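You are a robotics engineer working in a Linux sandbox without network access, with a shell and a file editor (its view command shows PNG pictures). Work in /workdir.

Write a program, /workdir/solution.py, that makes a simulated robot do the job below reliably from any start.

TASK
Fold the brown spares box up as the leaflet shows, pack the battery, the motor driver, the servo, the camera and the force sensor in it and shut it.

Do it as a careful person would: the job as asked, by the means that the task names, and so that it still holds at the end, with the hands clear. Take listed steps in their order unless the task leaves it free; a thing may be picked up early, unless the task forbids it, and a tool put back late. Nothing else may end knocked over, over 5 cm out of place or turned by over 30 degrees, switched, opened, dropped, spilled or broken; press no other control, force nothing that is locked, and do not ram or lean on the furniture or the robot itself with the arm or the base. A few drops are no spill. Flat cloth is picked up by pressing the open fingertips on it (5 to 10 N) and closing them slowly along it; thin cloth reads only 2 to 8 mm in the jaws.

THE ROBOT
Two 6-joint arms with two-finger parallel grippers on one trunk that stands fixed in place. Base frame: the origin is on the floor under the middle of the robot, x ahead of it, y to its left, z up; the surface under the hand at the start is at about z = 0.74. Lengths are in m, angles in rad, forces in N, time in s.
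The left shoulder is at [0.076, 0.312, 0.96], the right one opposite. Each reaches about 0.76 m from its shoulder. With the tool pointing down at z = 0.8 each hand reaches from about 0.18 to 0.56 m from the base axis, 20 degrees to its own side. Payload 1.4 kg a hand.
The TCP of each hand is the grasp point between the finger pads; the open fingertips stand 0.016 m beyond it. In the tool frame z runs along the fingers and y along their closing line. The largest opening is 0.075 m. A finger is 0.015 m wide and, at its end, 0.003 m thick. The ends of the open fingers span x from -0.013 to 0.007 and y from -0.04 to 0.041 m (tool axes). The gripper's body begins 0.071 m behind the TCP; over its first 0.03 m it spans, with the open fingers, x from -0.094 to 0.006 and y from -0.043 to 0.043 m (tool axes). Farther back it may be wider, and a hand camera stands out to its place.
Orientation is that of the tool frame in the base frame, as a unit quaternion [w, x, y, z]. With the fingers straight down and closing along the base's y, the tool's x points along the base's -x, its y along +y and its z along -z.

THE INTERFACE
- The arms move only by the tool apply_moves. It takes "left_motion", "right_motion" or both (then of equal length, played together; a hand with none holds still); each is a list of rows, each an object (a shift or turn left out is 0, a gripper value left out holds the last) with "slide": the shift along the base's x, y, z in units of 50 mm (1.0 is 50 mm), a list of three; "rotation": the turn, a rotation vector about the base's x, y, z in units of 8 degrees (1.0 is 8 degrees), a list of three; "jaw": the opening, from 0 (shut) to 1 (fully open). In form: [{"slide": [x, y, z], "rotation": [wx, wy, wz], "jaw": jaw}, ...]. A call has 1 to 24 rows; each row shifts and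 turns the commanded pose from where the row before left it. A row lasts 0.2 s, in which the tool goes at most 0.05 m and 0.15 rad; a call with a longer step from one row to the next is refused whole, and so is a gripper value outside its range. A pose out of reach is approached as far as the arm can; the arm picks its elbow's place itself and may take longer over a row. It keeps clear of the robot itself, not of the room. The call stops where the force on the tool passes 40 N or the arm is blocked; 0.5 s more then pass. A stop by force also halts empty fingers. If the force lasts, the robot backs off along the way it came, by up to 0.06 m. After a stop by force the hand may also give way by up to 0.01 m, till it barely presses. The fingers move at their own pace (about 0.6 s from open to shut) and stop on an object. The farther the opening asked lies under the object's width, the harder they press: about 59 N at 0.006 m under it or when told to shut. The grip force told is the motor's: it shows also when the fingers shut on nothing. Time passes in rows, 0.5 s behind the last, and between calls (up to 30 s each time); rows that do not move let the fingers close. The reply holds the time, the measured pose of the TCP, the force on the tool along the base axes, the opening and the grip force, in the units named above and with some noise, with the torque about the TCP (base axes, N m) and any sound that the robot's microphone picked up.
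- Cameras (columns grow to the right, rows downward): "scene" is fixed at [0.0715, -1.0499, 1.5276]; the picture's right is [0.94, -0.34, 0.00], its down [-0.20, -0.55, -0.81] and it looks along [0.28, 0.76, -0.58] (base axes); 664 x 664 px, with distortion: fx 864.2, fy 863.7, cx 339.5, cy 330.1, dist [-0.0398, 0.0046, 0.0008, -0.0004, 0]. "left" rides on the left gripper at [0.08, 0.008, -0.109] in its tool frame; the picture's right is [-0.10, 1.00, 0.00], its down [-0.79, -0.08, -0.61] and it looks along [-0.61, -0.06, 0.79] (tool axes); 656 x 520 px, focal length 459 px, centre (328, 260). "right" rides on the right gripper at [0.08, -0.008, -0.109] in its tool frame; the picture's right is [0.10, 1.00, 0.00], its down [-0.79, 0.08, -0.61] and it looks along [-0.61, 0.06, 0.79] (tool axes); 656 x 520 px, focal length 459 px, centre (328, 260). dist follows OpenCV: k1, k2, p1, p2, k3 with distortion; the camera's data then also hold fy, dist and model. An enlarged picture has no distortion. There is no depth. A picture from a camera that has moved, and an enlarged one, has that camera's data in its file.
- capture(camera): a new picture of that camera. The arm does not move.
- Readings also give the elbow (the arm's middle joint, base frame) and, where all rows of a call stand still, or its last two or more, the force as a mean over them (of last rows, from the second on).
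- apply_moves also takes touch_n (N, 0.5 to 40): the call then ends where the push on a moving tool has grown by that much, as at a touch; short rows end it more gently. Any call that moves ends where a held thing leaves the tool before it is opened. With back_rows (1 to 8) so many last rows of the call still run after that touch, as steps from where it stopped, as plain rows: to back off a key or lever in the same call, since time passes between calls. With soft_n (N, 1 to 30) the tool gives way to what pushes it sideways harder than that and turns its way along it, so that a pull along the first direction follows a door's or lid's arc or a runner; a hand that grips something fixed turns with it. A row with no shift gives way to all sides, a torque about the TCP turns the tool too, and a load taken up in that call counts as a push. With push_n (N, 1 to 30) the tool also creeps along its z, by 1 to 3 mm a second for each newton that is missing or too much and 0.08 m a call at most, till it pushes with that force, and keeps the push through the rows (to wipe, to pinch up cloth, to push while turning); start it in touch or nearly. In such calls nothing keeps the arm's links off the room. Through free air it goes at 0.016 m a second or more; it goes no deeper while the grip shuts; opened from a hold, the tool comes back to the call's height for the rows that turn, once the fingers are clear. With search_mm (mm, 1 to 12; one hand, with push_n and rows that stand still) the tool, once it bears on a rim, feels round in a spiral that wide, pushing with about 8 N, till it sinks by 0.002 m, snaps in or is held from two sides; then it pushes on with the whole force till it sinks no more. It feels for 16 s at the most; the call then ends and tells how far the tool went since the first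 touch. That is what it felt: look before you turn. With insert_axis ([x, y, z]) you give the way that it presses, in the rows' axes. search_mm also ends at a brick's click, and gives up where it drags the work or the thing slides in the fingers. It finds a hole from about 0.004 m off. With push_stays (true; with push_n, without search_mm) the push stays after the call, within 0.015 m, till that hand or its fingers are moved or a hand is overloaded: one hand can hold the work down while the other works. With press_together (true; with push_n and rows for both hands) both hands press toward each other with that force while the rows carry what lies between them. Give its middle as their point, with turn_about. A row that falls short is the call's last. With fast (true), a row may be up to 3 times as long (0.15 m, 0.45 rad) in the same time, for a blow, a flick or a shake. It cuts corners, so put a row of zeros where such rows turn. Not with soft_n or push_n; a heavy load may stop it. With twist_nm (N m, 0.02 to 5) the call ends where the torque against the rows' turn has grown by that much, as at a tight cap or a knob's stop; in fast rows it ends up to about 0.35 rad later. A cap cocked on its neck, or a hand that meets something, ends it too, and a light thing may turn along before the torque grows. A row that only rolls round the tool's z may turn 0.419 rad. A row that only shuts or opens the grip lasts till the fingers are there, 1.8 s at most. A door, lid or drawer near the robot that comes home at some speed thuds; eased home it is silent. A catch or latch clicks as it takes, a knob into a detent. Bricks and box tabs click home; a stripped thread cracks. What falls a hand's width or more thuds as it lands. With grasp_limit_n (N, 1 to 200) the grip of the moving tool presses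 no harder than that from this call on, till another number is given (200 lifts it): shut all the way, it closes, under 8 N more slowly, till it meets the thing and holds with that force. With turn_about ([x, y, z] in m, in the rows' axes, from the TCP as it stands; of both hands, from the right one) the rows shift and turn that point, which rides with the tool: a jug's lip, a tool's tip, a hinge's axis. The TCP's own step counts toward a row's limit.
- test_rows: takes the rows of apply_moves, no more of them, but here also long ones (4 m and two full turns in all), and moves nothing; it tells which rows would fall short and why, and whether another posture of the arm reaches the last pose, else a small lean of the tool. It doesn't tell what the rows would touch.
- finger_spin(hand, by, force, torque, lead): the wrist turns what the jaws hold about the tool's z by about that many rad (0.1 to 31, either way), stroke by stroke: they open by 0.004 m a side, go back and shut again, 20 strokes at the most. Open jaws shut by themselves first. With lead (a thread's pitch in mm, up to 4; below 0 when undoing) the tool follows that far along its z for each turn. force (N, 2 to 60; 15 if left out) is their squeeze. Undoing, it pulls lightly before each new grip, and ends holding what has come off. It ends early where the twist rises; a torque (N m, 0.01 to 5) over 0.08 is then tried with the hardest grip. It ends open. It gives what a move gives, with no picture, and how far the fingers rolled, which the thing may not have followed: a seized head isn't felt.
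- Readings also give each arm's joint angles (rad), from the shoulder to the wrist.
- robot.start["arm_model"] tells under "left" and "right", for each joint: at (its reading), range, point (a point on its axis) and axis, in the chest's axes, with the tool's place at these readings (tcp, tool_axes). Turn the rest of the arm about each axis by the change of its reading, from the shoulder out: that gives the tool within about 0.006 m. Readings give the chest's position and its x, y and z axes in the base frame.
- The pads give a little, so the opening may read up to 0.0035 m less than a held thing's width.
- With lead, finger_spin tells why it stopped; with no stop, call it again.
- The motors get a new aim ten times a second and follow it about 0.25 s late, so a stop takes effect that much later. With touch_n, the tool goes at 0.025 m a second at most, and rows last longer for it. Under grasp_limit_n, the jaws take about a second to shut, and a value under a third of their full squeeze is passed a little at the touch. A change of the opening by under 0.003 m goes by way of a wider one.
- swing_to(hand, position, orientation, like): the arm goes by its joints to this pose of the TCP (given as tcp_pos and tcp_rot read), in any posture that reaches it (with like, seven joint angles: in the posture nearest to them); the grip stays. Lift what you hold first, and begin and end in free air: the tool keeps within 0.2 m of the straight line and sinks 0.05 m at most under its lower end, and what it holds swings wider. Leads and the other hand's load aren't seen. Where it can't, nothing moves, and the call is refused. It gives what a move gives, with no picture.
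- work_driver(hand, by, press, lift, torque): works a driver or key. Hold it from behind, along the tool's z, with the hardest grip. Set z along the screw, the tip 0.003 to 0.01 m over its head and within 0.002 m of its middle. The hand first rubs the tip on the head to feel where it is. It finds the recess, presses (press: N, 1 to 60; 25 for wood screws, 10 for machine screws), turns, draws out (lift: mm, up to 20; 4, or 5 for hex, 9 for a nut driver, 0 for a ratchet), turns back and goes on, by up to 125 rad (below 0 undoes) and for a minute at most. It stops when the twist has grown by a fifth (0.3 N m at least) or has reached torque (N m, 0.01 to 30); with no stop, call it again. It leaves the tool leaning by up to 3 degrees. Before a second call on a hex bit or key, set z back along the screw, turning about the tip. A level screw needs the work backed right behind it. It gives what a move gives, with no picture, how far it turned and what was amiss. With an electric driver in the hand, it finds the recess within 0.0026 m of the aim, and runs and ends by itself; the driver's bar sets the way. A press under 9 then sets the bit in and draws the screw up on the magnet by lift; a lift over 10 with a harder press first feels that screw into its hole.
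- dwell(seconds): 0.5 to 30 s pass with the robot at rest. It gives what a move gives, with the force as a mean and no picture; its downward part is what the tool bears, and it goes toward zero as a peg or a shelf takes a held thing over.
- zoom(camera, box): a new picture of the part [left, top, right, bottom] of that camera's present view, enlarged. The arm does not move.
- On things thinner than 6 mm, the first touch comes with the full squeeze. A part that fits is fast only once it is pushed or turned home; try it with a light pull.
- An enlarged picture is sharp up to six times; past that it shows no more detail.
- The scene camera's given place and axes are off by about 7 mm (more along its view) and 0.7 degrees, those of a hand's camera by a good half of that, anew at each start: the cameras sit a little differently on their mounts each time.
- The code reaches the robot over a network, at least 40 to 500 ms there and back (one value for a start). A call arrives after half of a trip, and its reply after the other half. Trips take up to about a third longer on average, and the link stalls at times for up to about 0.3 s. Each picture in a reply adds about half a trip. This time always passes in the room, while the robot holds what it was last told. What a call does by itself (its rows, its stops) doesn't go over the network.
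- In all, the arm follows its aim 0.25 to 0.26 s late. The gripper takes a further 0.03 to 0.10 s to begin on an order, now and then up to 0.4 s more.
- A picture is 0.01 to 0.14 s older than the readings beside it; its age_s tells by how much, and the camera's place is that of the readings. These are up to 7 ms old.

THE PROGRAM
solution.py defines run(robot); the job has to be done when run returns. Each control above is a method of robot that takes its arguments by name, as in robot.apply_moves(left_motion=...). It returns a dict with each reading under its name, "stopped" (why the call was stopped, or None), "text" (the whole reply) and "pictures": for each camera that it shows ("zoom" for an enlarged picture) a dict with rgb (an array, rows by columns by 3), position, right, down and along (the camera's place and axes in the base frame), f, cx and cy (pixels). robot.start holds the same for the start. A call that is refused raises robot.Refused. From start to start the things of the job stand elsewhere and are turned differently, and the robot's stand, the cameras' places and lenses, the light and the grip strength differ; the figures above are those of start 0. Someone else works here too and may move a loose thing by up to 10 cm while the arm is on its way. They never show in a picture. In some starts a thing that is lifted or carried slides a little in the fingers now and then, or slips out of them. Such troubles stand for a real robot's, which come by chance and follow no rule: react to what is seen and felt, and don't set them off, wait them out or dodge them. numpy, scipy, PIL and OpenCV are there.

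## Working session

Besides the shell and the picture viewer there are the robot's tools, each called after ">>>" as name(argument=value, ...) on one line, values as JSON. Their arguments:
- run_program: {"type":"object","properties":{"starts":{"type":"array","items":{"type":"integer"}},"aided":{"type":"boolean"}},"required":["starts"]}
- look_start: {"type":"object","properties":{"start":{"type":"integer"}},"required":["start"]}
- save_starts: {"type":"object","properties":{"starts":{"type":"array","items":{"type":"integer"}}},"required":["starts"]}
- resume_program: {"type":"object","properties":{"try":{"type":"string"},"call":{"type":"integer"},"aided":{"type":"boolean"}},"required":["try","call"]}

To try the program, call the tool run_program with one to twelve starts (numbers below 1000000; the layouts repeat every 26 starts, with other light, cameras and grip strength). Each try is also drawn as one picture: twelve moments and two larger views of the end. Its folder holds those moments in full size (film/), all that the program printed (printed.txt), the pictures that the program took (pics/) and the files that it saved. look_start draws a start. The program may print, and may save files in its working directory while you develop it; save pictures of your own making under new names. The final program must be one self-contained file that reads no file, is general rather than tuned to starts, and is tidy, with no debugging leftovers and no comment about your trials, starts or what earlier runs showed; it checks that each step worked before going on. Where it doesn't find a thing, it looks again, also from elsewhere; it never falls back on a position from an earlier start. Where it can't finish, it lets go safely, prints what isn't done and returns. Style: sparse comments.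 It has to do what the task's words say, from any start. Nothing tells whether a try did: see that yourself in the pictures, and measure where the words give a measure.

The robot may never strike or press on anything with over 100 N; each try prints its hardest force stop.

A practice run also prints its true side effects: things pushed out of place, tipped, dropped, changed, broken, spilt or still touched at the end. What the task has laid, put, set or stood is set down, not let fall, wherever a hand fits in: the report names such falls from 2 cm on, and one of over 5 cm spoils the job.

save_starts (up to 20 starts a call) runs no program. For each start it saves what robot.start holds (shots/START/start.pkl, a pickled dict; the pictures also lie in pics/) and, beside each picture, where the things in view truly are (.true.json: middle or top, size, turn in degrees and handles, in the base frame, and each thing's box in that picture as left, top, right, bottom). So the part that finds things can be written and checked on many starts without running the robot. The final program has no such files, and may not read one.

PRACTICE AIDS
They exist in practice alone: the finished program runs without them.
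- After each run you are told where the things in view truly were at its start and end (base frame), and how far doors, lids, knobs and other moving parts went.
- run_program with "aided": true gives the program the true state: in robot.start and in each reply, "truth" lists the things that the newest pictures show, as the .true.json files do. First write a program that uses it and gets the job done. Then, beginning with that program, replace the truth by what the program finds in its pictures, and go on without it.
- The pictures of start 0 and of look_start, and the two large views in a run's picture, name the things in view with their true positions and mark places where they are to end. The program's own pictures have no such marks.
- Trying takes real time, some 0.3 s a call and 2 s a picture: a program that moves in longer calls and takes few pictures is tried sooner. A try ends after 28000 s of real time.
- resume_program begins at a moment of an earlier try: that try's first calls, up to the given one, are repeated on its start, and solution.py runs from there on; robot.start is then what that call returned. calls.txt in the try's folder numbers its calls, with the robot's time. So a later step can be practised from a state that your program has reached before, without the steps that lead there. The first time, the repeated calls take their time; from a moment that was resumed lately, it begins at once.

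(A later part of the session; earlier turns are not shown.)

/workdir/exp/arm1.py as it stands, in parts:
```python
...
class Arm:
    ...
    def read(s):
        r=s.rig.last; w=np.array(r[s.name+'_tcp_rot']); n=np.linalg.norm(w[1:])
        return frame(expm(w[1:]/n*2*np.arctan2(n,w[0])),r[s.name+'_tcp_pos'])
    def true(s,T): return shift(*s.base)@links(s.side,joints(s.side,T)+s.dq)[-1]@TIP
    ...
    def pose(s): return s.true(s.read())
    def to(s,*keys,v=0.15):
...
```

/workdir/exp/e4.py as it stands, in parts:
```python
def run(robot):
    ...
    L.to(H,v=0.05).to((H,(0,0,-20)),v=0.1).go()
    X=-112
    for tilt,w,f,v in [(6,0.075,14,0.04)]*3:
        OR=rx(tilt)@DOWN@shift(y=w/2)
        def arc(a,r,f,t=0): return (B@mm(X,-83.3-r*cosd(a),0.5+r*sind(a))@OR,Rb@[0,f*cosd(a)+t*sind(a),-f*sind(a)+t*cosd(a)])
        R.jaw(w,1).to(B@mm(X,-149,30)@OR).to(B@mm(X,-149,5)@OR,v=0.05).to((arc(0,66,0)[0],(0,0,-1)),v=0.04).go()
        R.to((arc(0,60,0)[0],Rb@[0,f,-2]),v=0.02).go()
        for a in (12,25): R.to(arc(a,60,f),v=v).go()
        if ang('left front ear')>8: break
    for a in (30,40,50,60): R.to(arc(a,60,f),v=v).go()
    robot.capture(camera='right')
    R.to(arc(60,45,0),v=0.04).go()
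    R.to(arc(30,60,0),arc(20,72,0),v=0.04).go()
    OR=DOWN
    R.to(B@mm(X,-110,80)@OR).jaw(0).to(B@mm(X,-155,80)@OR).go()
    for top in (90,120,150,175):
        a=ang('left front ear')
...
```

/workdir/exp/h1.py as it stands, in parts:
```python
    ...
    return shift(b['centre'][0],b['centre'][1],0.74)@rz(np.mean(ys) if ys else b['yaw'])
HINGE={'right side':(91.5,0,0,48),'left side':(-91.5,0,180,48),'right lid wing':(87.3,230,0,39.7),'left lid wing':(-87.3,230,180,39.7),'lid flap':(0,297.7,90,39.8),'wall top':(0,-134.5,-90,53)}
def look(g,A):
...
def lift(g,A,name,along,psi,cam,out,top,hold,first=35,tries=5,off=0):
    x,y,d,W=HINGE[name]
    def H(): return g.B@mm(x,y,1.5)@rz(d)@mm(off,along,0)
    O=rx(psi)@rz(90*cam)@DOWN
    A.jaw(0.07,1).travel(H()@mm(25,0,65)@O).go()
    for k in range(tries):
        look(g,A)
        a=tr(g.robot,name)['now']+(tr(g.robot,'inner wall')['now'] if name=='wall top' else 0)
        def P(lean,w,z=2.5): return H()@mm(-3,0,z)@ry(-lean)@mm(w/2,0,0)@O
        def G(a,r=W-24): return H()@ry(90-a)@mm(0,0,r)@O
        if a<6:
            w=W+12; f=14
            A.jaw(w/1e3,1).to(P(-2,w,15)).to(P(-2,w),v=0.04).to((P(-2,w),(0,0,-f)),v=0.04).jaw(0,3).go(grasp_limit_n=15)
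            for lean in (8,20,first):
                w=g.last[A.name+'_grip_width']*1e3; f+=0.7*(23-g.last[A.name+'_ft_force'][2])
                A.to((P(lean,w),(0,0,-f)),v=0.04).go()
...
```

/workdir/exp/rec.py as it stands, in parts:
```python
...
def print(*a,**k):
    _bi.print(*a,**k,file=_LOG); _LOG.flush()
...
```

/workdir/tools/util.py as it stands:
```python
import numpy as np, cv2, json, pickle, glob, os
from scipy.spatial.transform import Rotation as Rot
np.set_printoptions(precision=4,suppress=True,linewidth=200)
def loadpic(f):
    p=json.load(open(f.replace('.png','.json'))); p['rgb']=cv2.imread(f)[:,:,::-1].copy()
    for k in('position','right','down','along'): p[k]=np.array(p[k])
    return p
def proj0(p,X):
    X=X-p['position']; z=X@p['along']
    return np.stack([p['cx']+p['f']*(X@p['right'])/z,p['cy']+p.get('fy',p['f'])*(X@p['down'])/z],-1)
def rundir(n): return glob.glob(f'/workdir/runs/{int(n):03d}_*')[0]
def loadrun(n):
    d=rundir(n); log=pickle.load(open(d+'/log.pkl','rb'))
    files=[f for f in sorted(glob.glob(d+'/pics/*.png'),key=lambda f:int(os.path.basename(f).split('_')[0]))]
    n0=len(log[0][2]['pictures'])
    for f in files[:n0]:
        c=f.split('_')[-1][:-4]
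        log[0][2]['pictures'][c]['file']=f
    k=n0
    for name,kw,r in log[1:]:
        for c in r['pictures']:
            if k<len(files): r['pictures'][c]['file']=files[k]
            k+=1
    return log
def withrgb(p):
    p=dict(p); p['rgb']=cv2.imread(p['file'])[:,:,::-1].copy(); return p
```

```bash
cd /workdir && cat > src/a_geom.py <<'E'
"""Folds the brown spares box, packs the five parts in it and shuts it."""
import itertools

import cv2
import numpy as np
from scipy.optimize import least_squares

TABLE = 0.74
CARD = 0.003
ROW = 0.2


class Failed(Exception):
    pass


# Frames: 4 x 4 matrices, angles in degrees, mm() takes millimetres.

def unit(v):
    v = np.asarray(v, float)
    return v / (np.linalg.norm(v, axis=-1, keepdims=True) + 1e-12)


def dot(a, b):
    return np.sum(a * b, axis=-1)


def sind(deg):
    return np.sin(np.radians(deg))


def cosd(deg):
    return np.cos(np.radians(deg))


def atand(y, x):
    return np.degrees(np.arctan2(y, x))


def wrap(deg, period=360):
    return (deg + period / 2) % period - period / 2


def expm(w):
    return cv2.Rodrigues(np.array(w, float))[0]


def logm(R):
    v = np.array([R[2, 1] - R[1, 2], R[0, 2] - R[2, 0], R[1, 0] - R[0, 1]]) / 2
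    s, c = np.linalg.norm(v), (np.trace(R) - 1) / 2
    if s < 1e-6:
        return v if c > 0 else cv2.Rodrigues(np.ascontiguousarray(R))[0].ravel()
    return v * np.arctan2(s, c) / s


def frame(R=None, p=(0, 0, 0)):
    T = np.eye(4)
    if R is not None:
        T[:3, :3] = R
    T[:3, 3] = p
    return T


def shift(x=0.0, y=0.0, z=0.0):
    return frame(None, (x, y, z))


def mm(x=0.0, y=0.0, z=0.0):
    return frame(None, (x / 1000, y / 1000, z / 1000))


def turn(axis, deg):
    c, s = cosd(deg), sind(deg)
    i, j = (axis + 1) % 3, (axis + 2) % 3
    T = np.eye(4)
    T[i, i], T[i, j], T[j, i], T[j, j] = c, -s, s, c
    return T


def rx(deg):
    return turn(0, deg)


def ry(deg):
    return turn(1, deg)


def rz(deg):
    return turn(2, deg)


def inv(T):
    return frame(T[:3, :3].T, -T[:3, :3].T @ T[:3, 3])


def apply(T, points):
    return np.asarray(points, float) @ T[:3, :3].T + T[:3, 3]


def gap(A, B):
    return np.r_[B[:3, 3] - A[:3, 3], logm(B[:3, :3] @ A[:3, :3].T)]


def nudged(T, step):
    return frame(expm(step[3:]) @ T[:3, :3], T[:3, 3] + step[:3])


def blend(A, B, s):
    return nudged(A, s * gap(A, B))


def heading(T):
    return atand(T[1, 0], T[0, 0])


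def on_table(x, y, yaw=0.0):
    return shift(x, y, TABLE) @ rz(yaw)


E
cat > src/b_view.py <<'E'
# Pictures

FINGER = np.array([(7, 0, 1), (7, 3, 1), (-6, 0, 1), (-6, 3, 1), (7, 22, -55), (7, 22, -95), (7, 0, -95), (-62, 0, -95)])


def sample(image, uv):
    flat = (np.reshape(uv, (len(uv), -1, 2)) - 0.5).astype(np.float32)
    return cv2.remap(image, flat, None, cv2.INTER_LINEAR).reshape(np.shape(uv)[:-1] + image.shape[2:])


def blur(image, sigma):
    return cv2.GaussianBlur(image.astype(np.float32), (0, 0), sigma)


def grow(mask, radius):
    disc = cv2.getStructuringElement(cv2.MORPH_ELLIPSE, (2 * abs(radius) + 1,) * 2)
    return (cv2.dilate if radius > 0 else cv2.erode)(mask.astype(np.uint8), disc) > 0


class View:
    """A white-balanced picture with its camera's pose and the part of it that the fingers leave free."""

    def __init__(self, picture):
        rgb = np.ascontiguousarray(picture["rgb"], np.uint8)
        self.focal = np.array([picture["f"], picture.get("fy", picture["f"])], float)
        self.centre = np.array([picture["cx"], picture["cy"]], float)
        if picture.get("dist") is not None:
            lens = np.r_[np.c_[np.diag(self.focal), self.centre], [[0, 0, 1]]]
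            rgb = cv2.undistort(rgb, lens, np.array(picture["dist"], float))
        u, _, v = np.linalg.svd(np.c_[picture["right"], picture["down"], picture["along"]])
        self.pose = frame(u @ v, picture["position"])
        rgb = blur(rgb, 0.8) + 1
        level = rgb.mean(2)
        grey = (np.ptp(rgb, axis=2) < 0.2 * level) & (level > 70) & (level < 245)
        cast = np.median(rgb[grey] / level[grey, None], axis=0) if grey.sum() > 2000 else 1
        self.rgb = (rgb / cast).astype(np.float32)
        red, green, blue = np.moveaxis(self.rgb, 2, 0)
        self.level = self.rgb.mean(2)
        self.warmth = red - blue
        self.hue = (green - blue) / np.maximum(self.warmth, 1)
        self.tint = self.warmth / self.level
        self.brown = (self.tint > 0.25) & (self.tint < 0.95) & (self.hue > 0.35) & (self.hue < 0.76) & (self.warmth > 14)
        self.free = np.zeros(level.shape, bool)
        self.free[3:-3, 3:-3] = True

    def project(self, points):
        p = apply(inv(self.pose), points)
        return self.centre + self.focal * p[..., :2] / np.maximum(p[..., 2:], 0.005)

    def on_plane(self, uv, z):
        rays = np.insert((uv - self.centre) / self.focal, 2, 1, axis=-1) @ self.pose[:3, :3].T
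        return self.pose[:3, 3] + rays * (z - self.pose[2, 3]) / np.minimum(rays[..., 2:], -0.05)

    def shows(self, uv):
        return sample(self.free.astype(np.float32), uv) > 0.99

    def outline(self, points):
        hull = cv2.convexHull(np.clip((self.project(points) - 0.5) * 8, -1e5, 1e5).astype(np.int32))
        return cv2.fillConvexPoly(np.zeros(self.free.shape, np.uint8), hull, 1, shift=3) > 0

    def hide_hand(self, tip, opening):
        for side in (1, -1):
            finger = (FINGER + (0, opening / 2, 0)) * (1, side, 1) / 1000
            self.free &= ~grow(self.outline(apply(tip, finger)), 5)
        body = np.array(list(itertools.product((-95, 12), (-90, 90), (-80, -120)))) / 1000
        self.free &= ~self.outline(apply(tip, body))

    def fingertip(self, guess):
        """Pixel of the fingertip near the guess, or None where its ground is not plain and light."""
        left, top = int(guess[0]) - 45, int(guess[1]) - 45
        red = cv2.resize(self.rgb[top:top + 100, left:left + 90, 0], None, fx=4, fy=4, interpolation=cv2.INTER_CUBIC)
        dark, light = np.percentile(red[-40:], 10), np.percentile(red[:160], 30)
        _, parts = cv2.connectedComponents((red < (dark + light) / 2).astype(np.uint8))
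        if light < 1.6 * dark or not parts[-1].any():
            return None
        finger = parts == np.argmax(np.bincount(parts[-1])[1:]) + 1
        widths = finger.sum(1) / 4
        row = np.argmax(widths >= 2.5)
        if not 4 < row < 315 or not 23 < widths[row + 80] < 33 or not 8 < widths[row + 24] < 16:
            return None
        return np.array([left + (np.nonzero(finger[row:row + 8])[1].mean() + 0.5) / 4, top + row / 4])


E
cat > src/c_box.py <<'E'
# The blank, in mm from the middle of its base, y toward the lid.

class Panel:
    def __init__(self, name, parent, hinge, facing, outline):
        self.name, self.parent = name, parent
        self.hinge = mm(*hinge) @ rz(facing)
        self.outline = np.array(outline, float)
        if cv2.contourArea(self.outline.astype(np.float32), oriented=True) < 0:
            self.outline = self.outline[::-1]
        self.width = ((self.outline - hinge) @ self.hinge[:2, 0]).max()


def symmetric(*half):
    return list(half) + [(-x, y) for x, y in half[::-1]]


def cut_blank():
    panels = [
        Panel("base", None, (0, 0), 0, symmetric((91.5, -86.5), (91.5, 86.5))),
        Panel("front wall", "base", (0, -86.5), -90, symmetric((93, -134.5), (93, -92), (91.5, -86.5))),
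        Panel("wall top", "front wall", (0, -134.5), -90, symmetric((89, -141.4), (89, -134.5))),
        Panel("inner wall", "wall top", (0, -141.4), -90,
              symmetric((33, -187.5), (35, -190.5), (67, -190.5), (68.5, -187.5), (86.3, -187.5), (89, -141.4))),
        Panel("back wall", "base", (0, 86.5), 90, symmetric((91.5, 86.5), (91.5, 134.5))),
        Panel("lid", "back wall", (0, 134.5), 90, symmetric((87.3, 134.5), (87.3, 297.7))),
        Panel("flap", "lid", (0, 297.7), 90, symmetric((82, 297.7), (70.5, 337.5))),
    ]
    for side, s in (("right", 1), ("left", -1)):
        for name, parent, (x, y), facing, outline in (
            ("side", "base", (91.5, 0), 90 - 90 * s, [(91.5, -83.3), (139.5, -83.3), (139.5, 83.3), (91.5, 83.3)]),
            ("front ear", f"{side} side", (116, -83.3), -90,
             [(95, -83.3), (95, -143.3), (128, -143.3), (137.6, -123.7), (137.6, -83.3)]),
            ("back ear", f"{side} side", (116, 83.3), 90,
             [(95, 83.3), (137.6, 83.3), (137.6, 119), (128, 138.5), (95, 138.5)]),
            ("wing", "lid", (87.3, 230), 90 - 90 * s,
             [(87.3, 141), (95, 142.3), (102, 147.5), (110, 157), (118, 168), (127, 185), (127, 275.5), (87.3, 291)]),
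        ):
            panels.append(Panel(f"{side} {name}", parent, (s * x, y), facing, np.array(outline) * (s, 1)))
    return {panel.name: panel for panel in panels}


PANELS = cut_blank()
NAMES = list(PANELS)
SLOTS = [np.array([(x, -82.6), (x, -77.6), (x + 37, -77.6), (x + 37, -82.6)]) for x in (-69, 32)]
SHEET_CORNER, SHEET_SCALE = np.array([-150, -200]), 4


def draw_sheet():
    sheet = np.full((550 * SHEET_SCALE, 300 * SHEET_SCALE), 255, np.uint8)
    for number, outline in [*enumerate(panel.outline for panel in PANELS.values()), *((255, slot) for slot in SLOTS)]:
        corners = np.round(((outline - SHEET_CORNER) * SHEET_SCALE - 0.5) * 8).astype(np.int32)
        cv2.fillPoly(sheet, [corners], number, shift=3)
    return sheet


SHEET = draw_sheet()


def panel_at(flat):
    cell = np.clip((flat[..., :2] * 1000 - SHEET_CORNER) * SHEET_SCALE, 0, np.array(SHEET.shape[::-1]) - 1).astype(int)
    return SHEET[cell[..., 1], cell[..., 0]]


def trace_rims():
    rows = []
    for number, outline in [*enumerate(panel.outline for panel in PANELS.values()), *((0, slot) for slot in SLOTS)]:
        for a, b in zip(outline, np.roll(outline, -1, axis=0)):
            count = int(np.linalg.norm(b - a) / 4.5)
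            dx, dy = unit(b - a)
            rows += [(number, *(a + (b - a) * (i + 0.5) / count) / 1000, 0, dy, -dx, 0) for i in range(count)]
    rows = np.array(rows)
    return rows[:, 0].astype(int), rows[:, 1:4], rows[:, 4:]


def chain(name):
    return chain(PANELS[name].parent) + [name] if PANELS[name].parent else []


RIM_PANEL, RIM, RIM_OUT = trace_rims()
RIM_CUT = panel_at(RIM + 0.0008 * RIM_OUT) == 255
CARRIES = np.array([[hinge in chain(name) for hinge in NAMES] for name in NAMES])
GRID = np.array([(x, y, 0) for x in range(-135, 136, 10) for y in range(-185, 336, 10)]) / 1000
GRID = GRID[panel_at(GRID) < 255]


class Box:
    """Pose and crease angles of the blank, kept up to date by fitting its edges to pictures."""

    def __init__(self, pose):
        self.pose = pose
        self.angle = dict.fromkeys(NAMES, 0.0)
        self.doubt = dict.fromkeys(NAMES, 0.1)

    def expect(self, name, angle, doubt):
        self.angle[name], self.doubt[name] = angle, doubt

    def frames(self, changed=()):
        angle = {**self.angle, **dict(changed)}
        frames = {None: self.pose @ shift(z=CARD / 2)}
        for name, panel in PANELS.items():
            frames[name] = frames[panel.parent] @ panel.hinge @ ry(-angle[name]) @ inv(panel.hinge)
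        return np.array([frames[name] for name in NAMES])

    def frame(self, name, changed=()):
        return self.frames(changed)[NAMES.index(name)]

    def hinge(self, name):
        """Frame on a crease: x toward the unfolded panel, z to the side that it folds to."""
        return self.frame(PANELS[name].parent) @ PANELS[name].hinge

    def cloud(self, changed=(), without=()):
        flat, owner = np.r_[GRID, RIM[::2]], np.r_[panel_at(GRID), RIM_PANEL[::2]]
        T = self.frames(changed)[owner]
        points = np.einsum("nij,nj->ni", T[:, :3, :3], flat) + T[:, :3, 3]
        return points[~np.isin(owner, [NAMES.index(name) for name in without])]

    def edges(self, view, changed=(), among=None):
        """Edge points that the view should show: panel, point, pixel, normal, width of the cut face, card behind."""
        frames, eye = self.frames(changed), view.pose[:3, 3]
        index = np.arange(len(RIM)) if among is None else np.flatnonzero(among[RIM_PANEL])
        owner, T = RIM_PANEL[index], frames[RIM_PANEL[index]]
        middle = np.einsum("nij,nj->ni", T[:, :3, :3], RIM[index]) + T[:, :3, 3]
        out, face = np.einsum("nij,nj->ni", T[:, :3, :3], RIM_OUT[index]), T[:, :3, 2]
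        sight = unit(eye - middle)
        along = np.cross(face, out)
        across = unit(np.cross(along, sight))
        across *= np.sign(dot(across, out))[:, None]
        lift = CARD / 2 * np.where(RIM_CUT[index, None], face * np.sign(dot(face, sight))[:, None], across)
        point = middle + lift
        uv = view.project(point)
        normal = unit((view.project(point + 0.001 * along) - uv)[:, ::-1] * (1, -1))
        normal *= np.sign(dot(normal, view.project(point + 0.001 * across) - uv))[:, None]
        band = np.maximum(dot(view.project(middle - lift) - uv, normal), 0) * RIM_CUT[index]
        beyond = middle + across * (np.abs(dot(lift, across)) + 0.001)[:, None]
        hidden, backed = np.zeros((2, len(index)), bool)
        for number, panel in enumerate(frames):
            source, targets = apply(inv(panel), eye), apply(inv(panel), [point, beyond])
            reach = source[2] / (source[2] - targets[..., 2:] + 1e-12)
            hit = (panel_at(source + reach * (targets - source)) == number) & (owner != number) & (reach[..., 0] > 0)
            hidden |= hit[0] & (reach[0, :, 0] < 1)
            backed |= hit[1]
        plain = ~backed | (band > 1.0)
        keep = ~hidden & plain & (np.abs(dot(face, sight)) > 0.04) & view.shows(uv) & view.shows(uv + normal * (band[:, None] + 3))
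        return [values[keep] for values in (owner, point, uv, normal, band, backed)]

    @staticmethod
    def contrast(view, uv, normal, band, backed, reach):
        """How much each place along each normal looks like the edge of card, with its dark cut face."""
        steps = np.arange(-reach, reach + 1)[None, :, None, None]
        beside = np.linspace(-6, 6, 5)[None, None, :, None] * (normal[:, ::-1] * (1, -1))[:, None, None]

        def warmth(offset):
            place = uv[:, None, None] + (steps + np.reshape(offset, (-1, 1, 1, 1))) * normal[:, None, None]
            return sample(view.warmth, place + beside).mean(2)

        inside = warmth(-1.5)
        drop = 0.6 * (inside - warmth(1.5)) + np.where(backed, -0.5, 0.4)[:, None] * (warmth(band - 1.5) - warmth(band + 1.5))
        shown = view.shows(uv[:, None] + steps[..., 0] * normal[:, None])
        return shown * drop / (np.maximum(inside, 0) + 15)

    def search_pose(self, view, spread, swing):
        sure = CARRIES @ np.array([self.doubt[name] for name in NAMES]) < 4
        _, point, _, normal, _, backed = self.edges(view, among=sure)
        if (~backed).sum() < 10:
            return
        card = blur(view.brown & view.free, 4) / (blur(view.free, 4) + 1e-3)
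        slope = np.dstack(np.gradient(card)[::-1]) * view.free[..., None]
        steps = np.arange(-int(spread / 0.003), int(spread / 0.003) + 1) * 0.003
        moves = np.array([(x, y, 0) for x in steps for y in steps])
        best = (0, self.pose)
        for yaw in np.arange(-int(swing / 1.5), int(swing / 1.5) + 1) * 1.5:
            turned = apply(self.pose @ rz(yaw) @ inv(self.pose), point[~backed])
            score = -dot(sample(slope, view.project(turned + moves[:, None])), normal[~backed]).sum(1)
            score *= 1 - 0.1 * dot(moves, moves) / spread ** 2 - 0.1 * (yaw / swing) ** 2
            if score.max() > best[0]:
                best = (score.max(), shift(*moves[score.argmax()]) @ self.pose @ rz(yaw))
        self.pose = best[1]

    def search_angle(self, view, name):
        tried = self.angle[name] + np.arange(-3 * self.doubt[name], 3 * self.doubt[name], 1.5)
        scores = []
        for angle in tried:
            _, _, *edge = self.edges(view, {name: angle}, CARRIES[:, NAMES.index(name)])
            seen = np.minimum(self.contrast(view, *edge, 3).max(1), 0.3) - 0.12 if len(edge[0]) else np.zeros(1)
            scores.append(seen.sum() - 0.05 * ((angle - self.angle[name]) / self.doubt[name]) ** 2)
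        self.angle[name] = tried[np.argmax(scores)]

    def fit(self, view, spread=0.02, swing=6, camera=(0.002, 0.4), reaches=(12, 8, 5, 4, 3, 3)):
        """Fits box and camera to the view. Returns, for each panel, how many edge points were due and found."""
        if spread > 0.004:
            self.search_pose(view, spread, swing)
        doubts = np.array([self.doubt[name] for name in NAMES])
        sigma = np.r_[[camera[0]] * 3, np.radians([camera[1]] * 3), spread, spread, np.radians(np.r_[swing, doubts])]
        moved = np.zeros(len(sigma))
        if doubts.max() > 2.5:
            self.refine(view, sigma, moved, reaches[:3], CARRIES @ doubts < 4)
            for name in NAMES:
                if self.doubt[name] > 2.5:
                    self.search_angle(view, name)
        due, found, view.covariance = self.refine(view, sigma, moved, reaches)
        for name, doubt in zip(NAMES, np.degrees(np.sqrt(np.diag(view.covariance)[9:]))):
            self.doubt[name] = min(self.doubt[name], max(doubt, 1.0))
        return due, found

    def refine(self, view, sigma, moved, reaches, among=None):
        due, found, weight = np.zeros(len(NAMES)), np.zeros(len(NAMES)), np.diag(sigma ** -2.0)
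        for reach in reaches:
            owner, point, uv, normal, band, backed = self.edges(view, among=among)
            if len(owner) < 8:
                break
            contrast = self.contrast(view, uv, normal, band, backed, reach + 1)
            steps = np.arange(-reach, reach + 1)
            peak = np.argmax(contrast[:, 1:-1] * (1 - 0.4 * (steps / reach) ** 2), axis=1)
            before, top, after = (contrast[np.arange(len(peak)), peak + i] for i in range(3))
            miss = steps[peak] + np.clip((after - before) / (2 * np.maximum(2 * top - before - after, 1e-3)), -1, 1)
            trust = 0.5 * np.clip(top / 0.15 - 0.7, 0, 1) / (1 + (miss / (0.45 * reach)) ** 2) ** 2
            pull = np.stack([dot(view.project(point + 1e-4 * axis) - uv, normal) for axis in np.eye(3)], axis=1) / 1e-4
            hinges = self.frames() @ np.array([panel.hinge for panel in PANELS.values()])
            folds = -dot(np.cross(point[:, None] - hinges[:, :3, 3], pull[:, None]), hinges[:, :3, 1]) * CARRIES[owner]
            J = np.c_[-pull, -np.cross(point - view.pose[:3, 3], pull),
                      pull[:, :2], np.cross(point - self.pose[:3, 3], pull)[:, 2], folds]
            weight = J.T @ (trust[:, None] * J) + np.diag(sigma ** -2.0)
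            step = np.linalg.solve(weight, J.T @ (trust * miss) - moved / sigma ** 2)
            moved += step
            view.pose = nudged(view.pose, step[:6])
            self.pose = shift(*step[6:8]) @ self.pose @ rz(np.degrees(step[8]))
            for name, change in zip(NAMES, np.degrees(step[9:])):
                self.angle[name] += change
            due = np.bincount(owner, minlength=len(NAMES))
            found = np.bincount(owner[(top > 0.13) & (np.abs(miss) < 2)], minlength=len(NAMES))
        return due, found, np.linalg.inv(weight)


def find_blank(views):
    """Rough pose of the flat blank from the brown in the views, and how well it fits."""
    cell, half = 0.005, 75
    ground = np.stack(np.meshgrid(np.arange(-0.2, 1.15, cell), np.arange(-0.8, 0.8, cell), [TABLE + CARD]), axis=-1)[:, :, 0]
    votes = np.zeros(ground.shape[:2], np.float32)
    for view in views:
        bare = ~view.brown & (view.level > 90)
        votes += sample((view.free * (view.brown - 0.6 * bare)).astype(np.float32), view.project(ground))
    votes = np.clip(votes, -0.8, 1)
    steps = np.arange(-half, half + 1) * cell
    patch = np.stack(np.meshgrid(steps, steps, [0]), axis=-1)[:, :, 0]
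    best = (-1, None)
    for yaw in range(-180, 180, 3):
        shape = (panel_at(apply(rz(-yaw), patch)) < 255).astype(np.float32)
        _, score, _, (column, row) = cv2.minMaxLoc(cv2.matchTemplate(votes, shape / shape.sum(), cv2.TM_CCORR))
        if score > best[0]:
            best = (score, on_table(*ground[row + half, column + half, :2], yaw))
    return best


E
cat > tools/dev.py <<'E'
import sys; sys.path.insert(0,'/workdir/tools')
from util import *
exec(''.join(open(f).read() for f in sorted(glob.glob('/workdir/src/[a-z]_*.py'))))
def overlay(box,view,scale=1.0):
    im=cv2.resize(np.clip(view.rgb*np.where(view.free,1.15,0.7)[...,None],0,255).astype(np.uint8)[:,:,::-1],None,fx=scale,fy=scale).copy()
    o,p,uv,n,band,backed=box.edges(view)
    if len(o):
        c=box.contrast(view,uv,n,band,backed,2).max(1)
        for q,k,b in zip(uv,c,backed): cv2.circle(im,tuple(((q*scale-.5)*8).astype(int)),10,((0,255,0) if not b else (255,200,0)) if k>0.13 else (0,0,255),-1,cv2.LINE_AA,3)
    return im
def grid(ims,cols,f='/workdir/v/a.png'):
    ims=list(ims)
    while len(ims)%cols: ims.append(ims[0]*0)
    cv2.imwrite(f,np.vstack([np.hstack(ims[i:i+cols]) for i in range(0,len(ims),cols)]))
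def tname(n): return n[17:].replace('lid wing','wing').replace('lid flap','flap')
def shot(s):
    st=pickle.load(open(f'/workdir/shots/{s}/start.pkl','rb'));T={}
    for f in glob.glob(f'/workdir/shots/{s}/pics/*.true.json'):
        for t in json.load(open(f))['things']: T[t['name']]=t
    return st,T
def readpose(r,h):
    w=list(r[h+'_tcp_rot']);return frame(Rot.from_quat(w[1:]+w[:1]).as_matrix(),r[h+'_tcp_pos'])
E
cat > /tmp/t.py <<'E'
from dev import *
import time
for s in range(13):
    st,T=shot(s);t=time.time()
    sc,P=find_blank([View(p) for p in st['pictures'].values()]);b=T['brown spares box']
    print(s,round(sc,2),np.round((P[:2,3]-b['centre'][:2])*1e3),round(wrap(heading(P)-b['yaw'])),round(time.time()-t,1))
log=loadrun(4);last={};ims=[]
for name,kw,r in log:
    last.update(r)
    if name=='capture' and kw['camera']!='scene':
        h=kw['camera'];v=View(withrgb(r['pictures'][h]));v.hide_hand(readpose(last,h)@mm(z=16),last[h+'_grip_width']*1e3)
        box=Box(on_table(0.435,-0.01,6));t=time.time()
        due,found=box.fit(v,0.06,12,(0.015,4),(25,25,15,10,6,4,3,3))
        print(h[0],due.sum(),found.sum(),round(time.time()-t,1),end=' | ');ims.append(overlay(box,v,0.72))
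grid(ims[::2][:12],4)
E
PYTHONPATH=tools python3 /tmp/t.py
```

```text
Traceback (most recent call last):
  File "/tmp/t.py", line 1, in <module>
    from dev import *
  File "/workdir/tools/dev.py", line 2, in <module>
    from util import *
  File "/workdir/tools/util.py", line 1, in <module>
    import numpy as np, cv2, json, pickle, glob, os
ModuleNotFoundError: No module named 'cv2'
```

View /workdir/v/a.png

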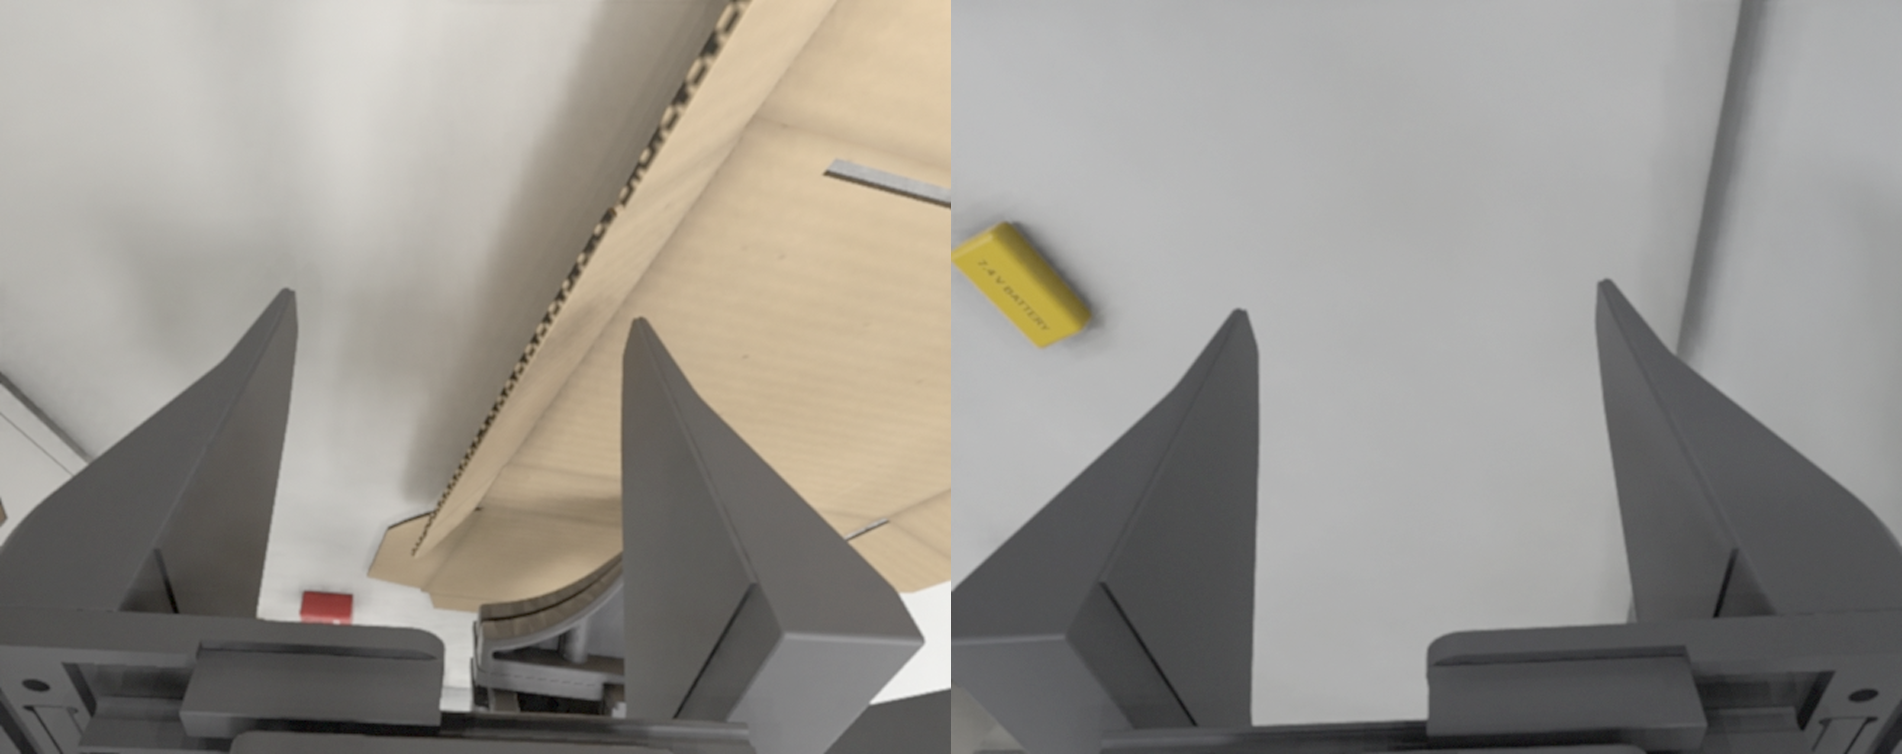

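```bash
cd /workdir && printf '#!/bin/bash\nPYTHONPATH=$PYTHONPATH:/workdir/tools python3 "${@:--}"\n' > py && chmod +x py && ./py /tmp/t.py
```

```text
0 0.94 [-22. -10.] 2 0.6
1 0.91 [-5. -4.] 1 0.5
2 0.93 [-11.   8.] 0 0.5
3 0.91 [7. 7.] 2 0.5
4 0.74 [26.  4.] -1 0.5
5 0.95 [  3. -20.] -1 0.5
6 0.93 [-8.  1.] -2 0.5
7 0.97 [6. 3.] -1 0.5
8 0.8 [-3. -6.] 0 0.5
9 0.91 [-12.   7.] 0 0.5
10 0.69 [27.  7.] 1 0.5
11 0.87 [11. -4.] -1 0.5
12 0.9 [13.  4.] 0 0.5
r 179 170 0.4 | r 234 217 0.6 | r 132 129 0.3 | r 78 69 0.2 | r 103 95 0.2 | r 195 174 0.4 | r 213 209 0.6 | r 215 213 0.4 | r 88 85 0.2 | r 146 82 0.3 | r 91 61 0.2 | r 205 155 0.4 | r 145 128 0.3 | r 90 80 0.2 | r 140 138 0.3 | r 190 178 0.5 | l 179 173 0.4 | l 242 238 0.5 | l 105 103 0.3 | l 61 46 0.2 | l 80 72 0.2 | l 165 56 0.3 | l 254 247 0.6 | l 169 166 0.4 | l 80 77 0.2 | l 125 58 0.3 | l 48 44 0.1 | l 185 142 0.4 | l 158 118 0.3 | l 70 58 0.2 | l 87 85 0.2 | l 181 172 0.3 | 
```

View /workdir/v/a.png

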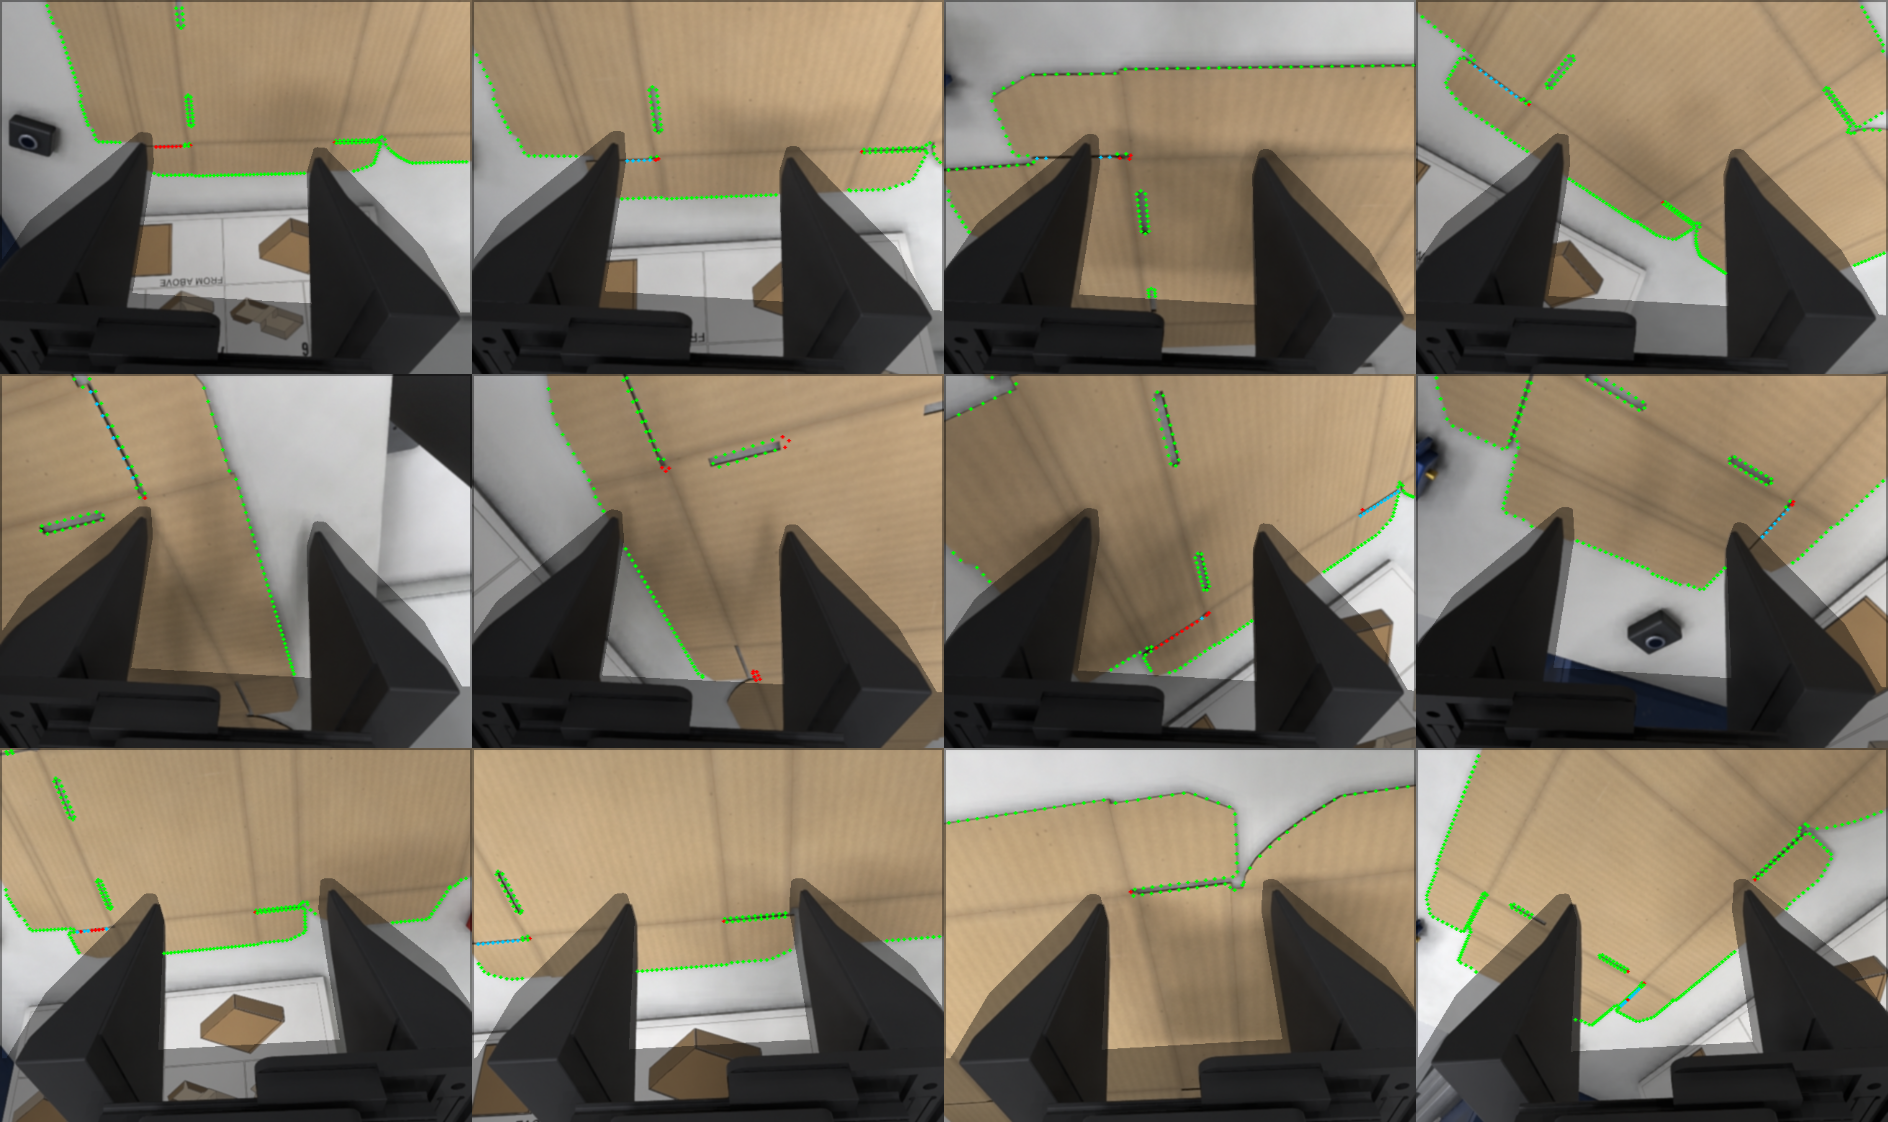

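```bash
cd /workdir && ./py <<'E'
from dev import *
for s in range(13):
    st,T=shot(s)
    d=[(n[:3],t['centre'],t.get('size'),t.get('handles')) for n,t in T.items() if n.startswith('top')]
    print(s,d,st['left_tcp_pos'],st['right_tcp_pos'],[n for n in T if not n.startswith(('brown','top')) and n not in ['battery','motor driver','force sensor','servo','camera']] if s==9 else '')
print({k:v for k,v in st.items() if 'chest' in k}); print(list(st))
grid([cv2.resize(cv2.imread(f'shots/{s}/pics/000_scene.png'),(620,620)) for s in (9,12,2)],3)
E
```

```text
0 [] [0.2497, 0.4807, 0.9521] [0.3138, -0.1141, 0.9524] 
1 [] [0.2051, 0.5166, 0.9903] [0.2988, -0.3957, 0.9727] 
2 [] [0.3457, 0.5022, 0.9524] [0.2997, -0.1464, 1.0163] 
3 [] [0.3389, 0.5088, 0.9522] [0.3536, -0.1762, 0.952] 
4 [] [0.3678, 0.2575, 0.9519] [0.3241, -0.0815, 0.952] 
5 [] [0.2848, 0.5704, 0.9535] [0.2696, -0.0499, 0.9528] 
6 [] [0.2992, 0.5587, 0.9527] [0.2543, -0.0999, 1.0126] 
7 [('top', [0.611, -0.7, 0.872], None, [[0.448, -0.7, 0.912]])] [0.3315, 0.214, 0.9952] [0.3741, -0.4519, 0.9499] 
8 [] [0.3021, 0.1412, 0.9975] [0.3193, -0.0967, 0.9522] 
9 [] [0.3135, 0.241, 1.0131] [0.2732, -0.004, 0.9523] []
10 [] [0.2491, 0.4767, 1.0213] [0.2709, -0.4456, 0.9855] 
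11 [] [0.2315, 0.6101, 0.9526] [0.2716, -0.0387, 0.9516] 
12 [] [0.3064, 0.248, 1.0096] [0.3014, -0.3878, 0.9497] 
{'chest position': [0.0, 0.0001, 0.9598], 'chest axes': [[1.0, 0.0, 0.0], [0.0, 1.0, 0.0], [0.0, 0.0, 1.0]]}
['stopped', 'text', 't', 'left_tcp_pos', 'left_tcp_rot', 'left_ft_force', 'left_torque', 'left_grip_width', 'left_grasp_force', 'left_joint angles', 'left_elbow', 'right_tcp_pos', 'right_tcp_rot', 'right_ft_force', 'right_torque', 'right_grip_width', 'right_grasp_force', 'right_joint angles', 'right_elbow', 'chest position', 'chest axes', 'pictures', 'arm_model']
```

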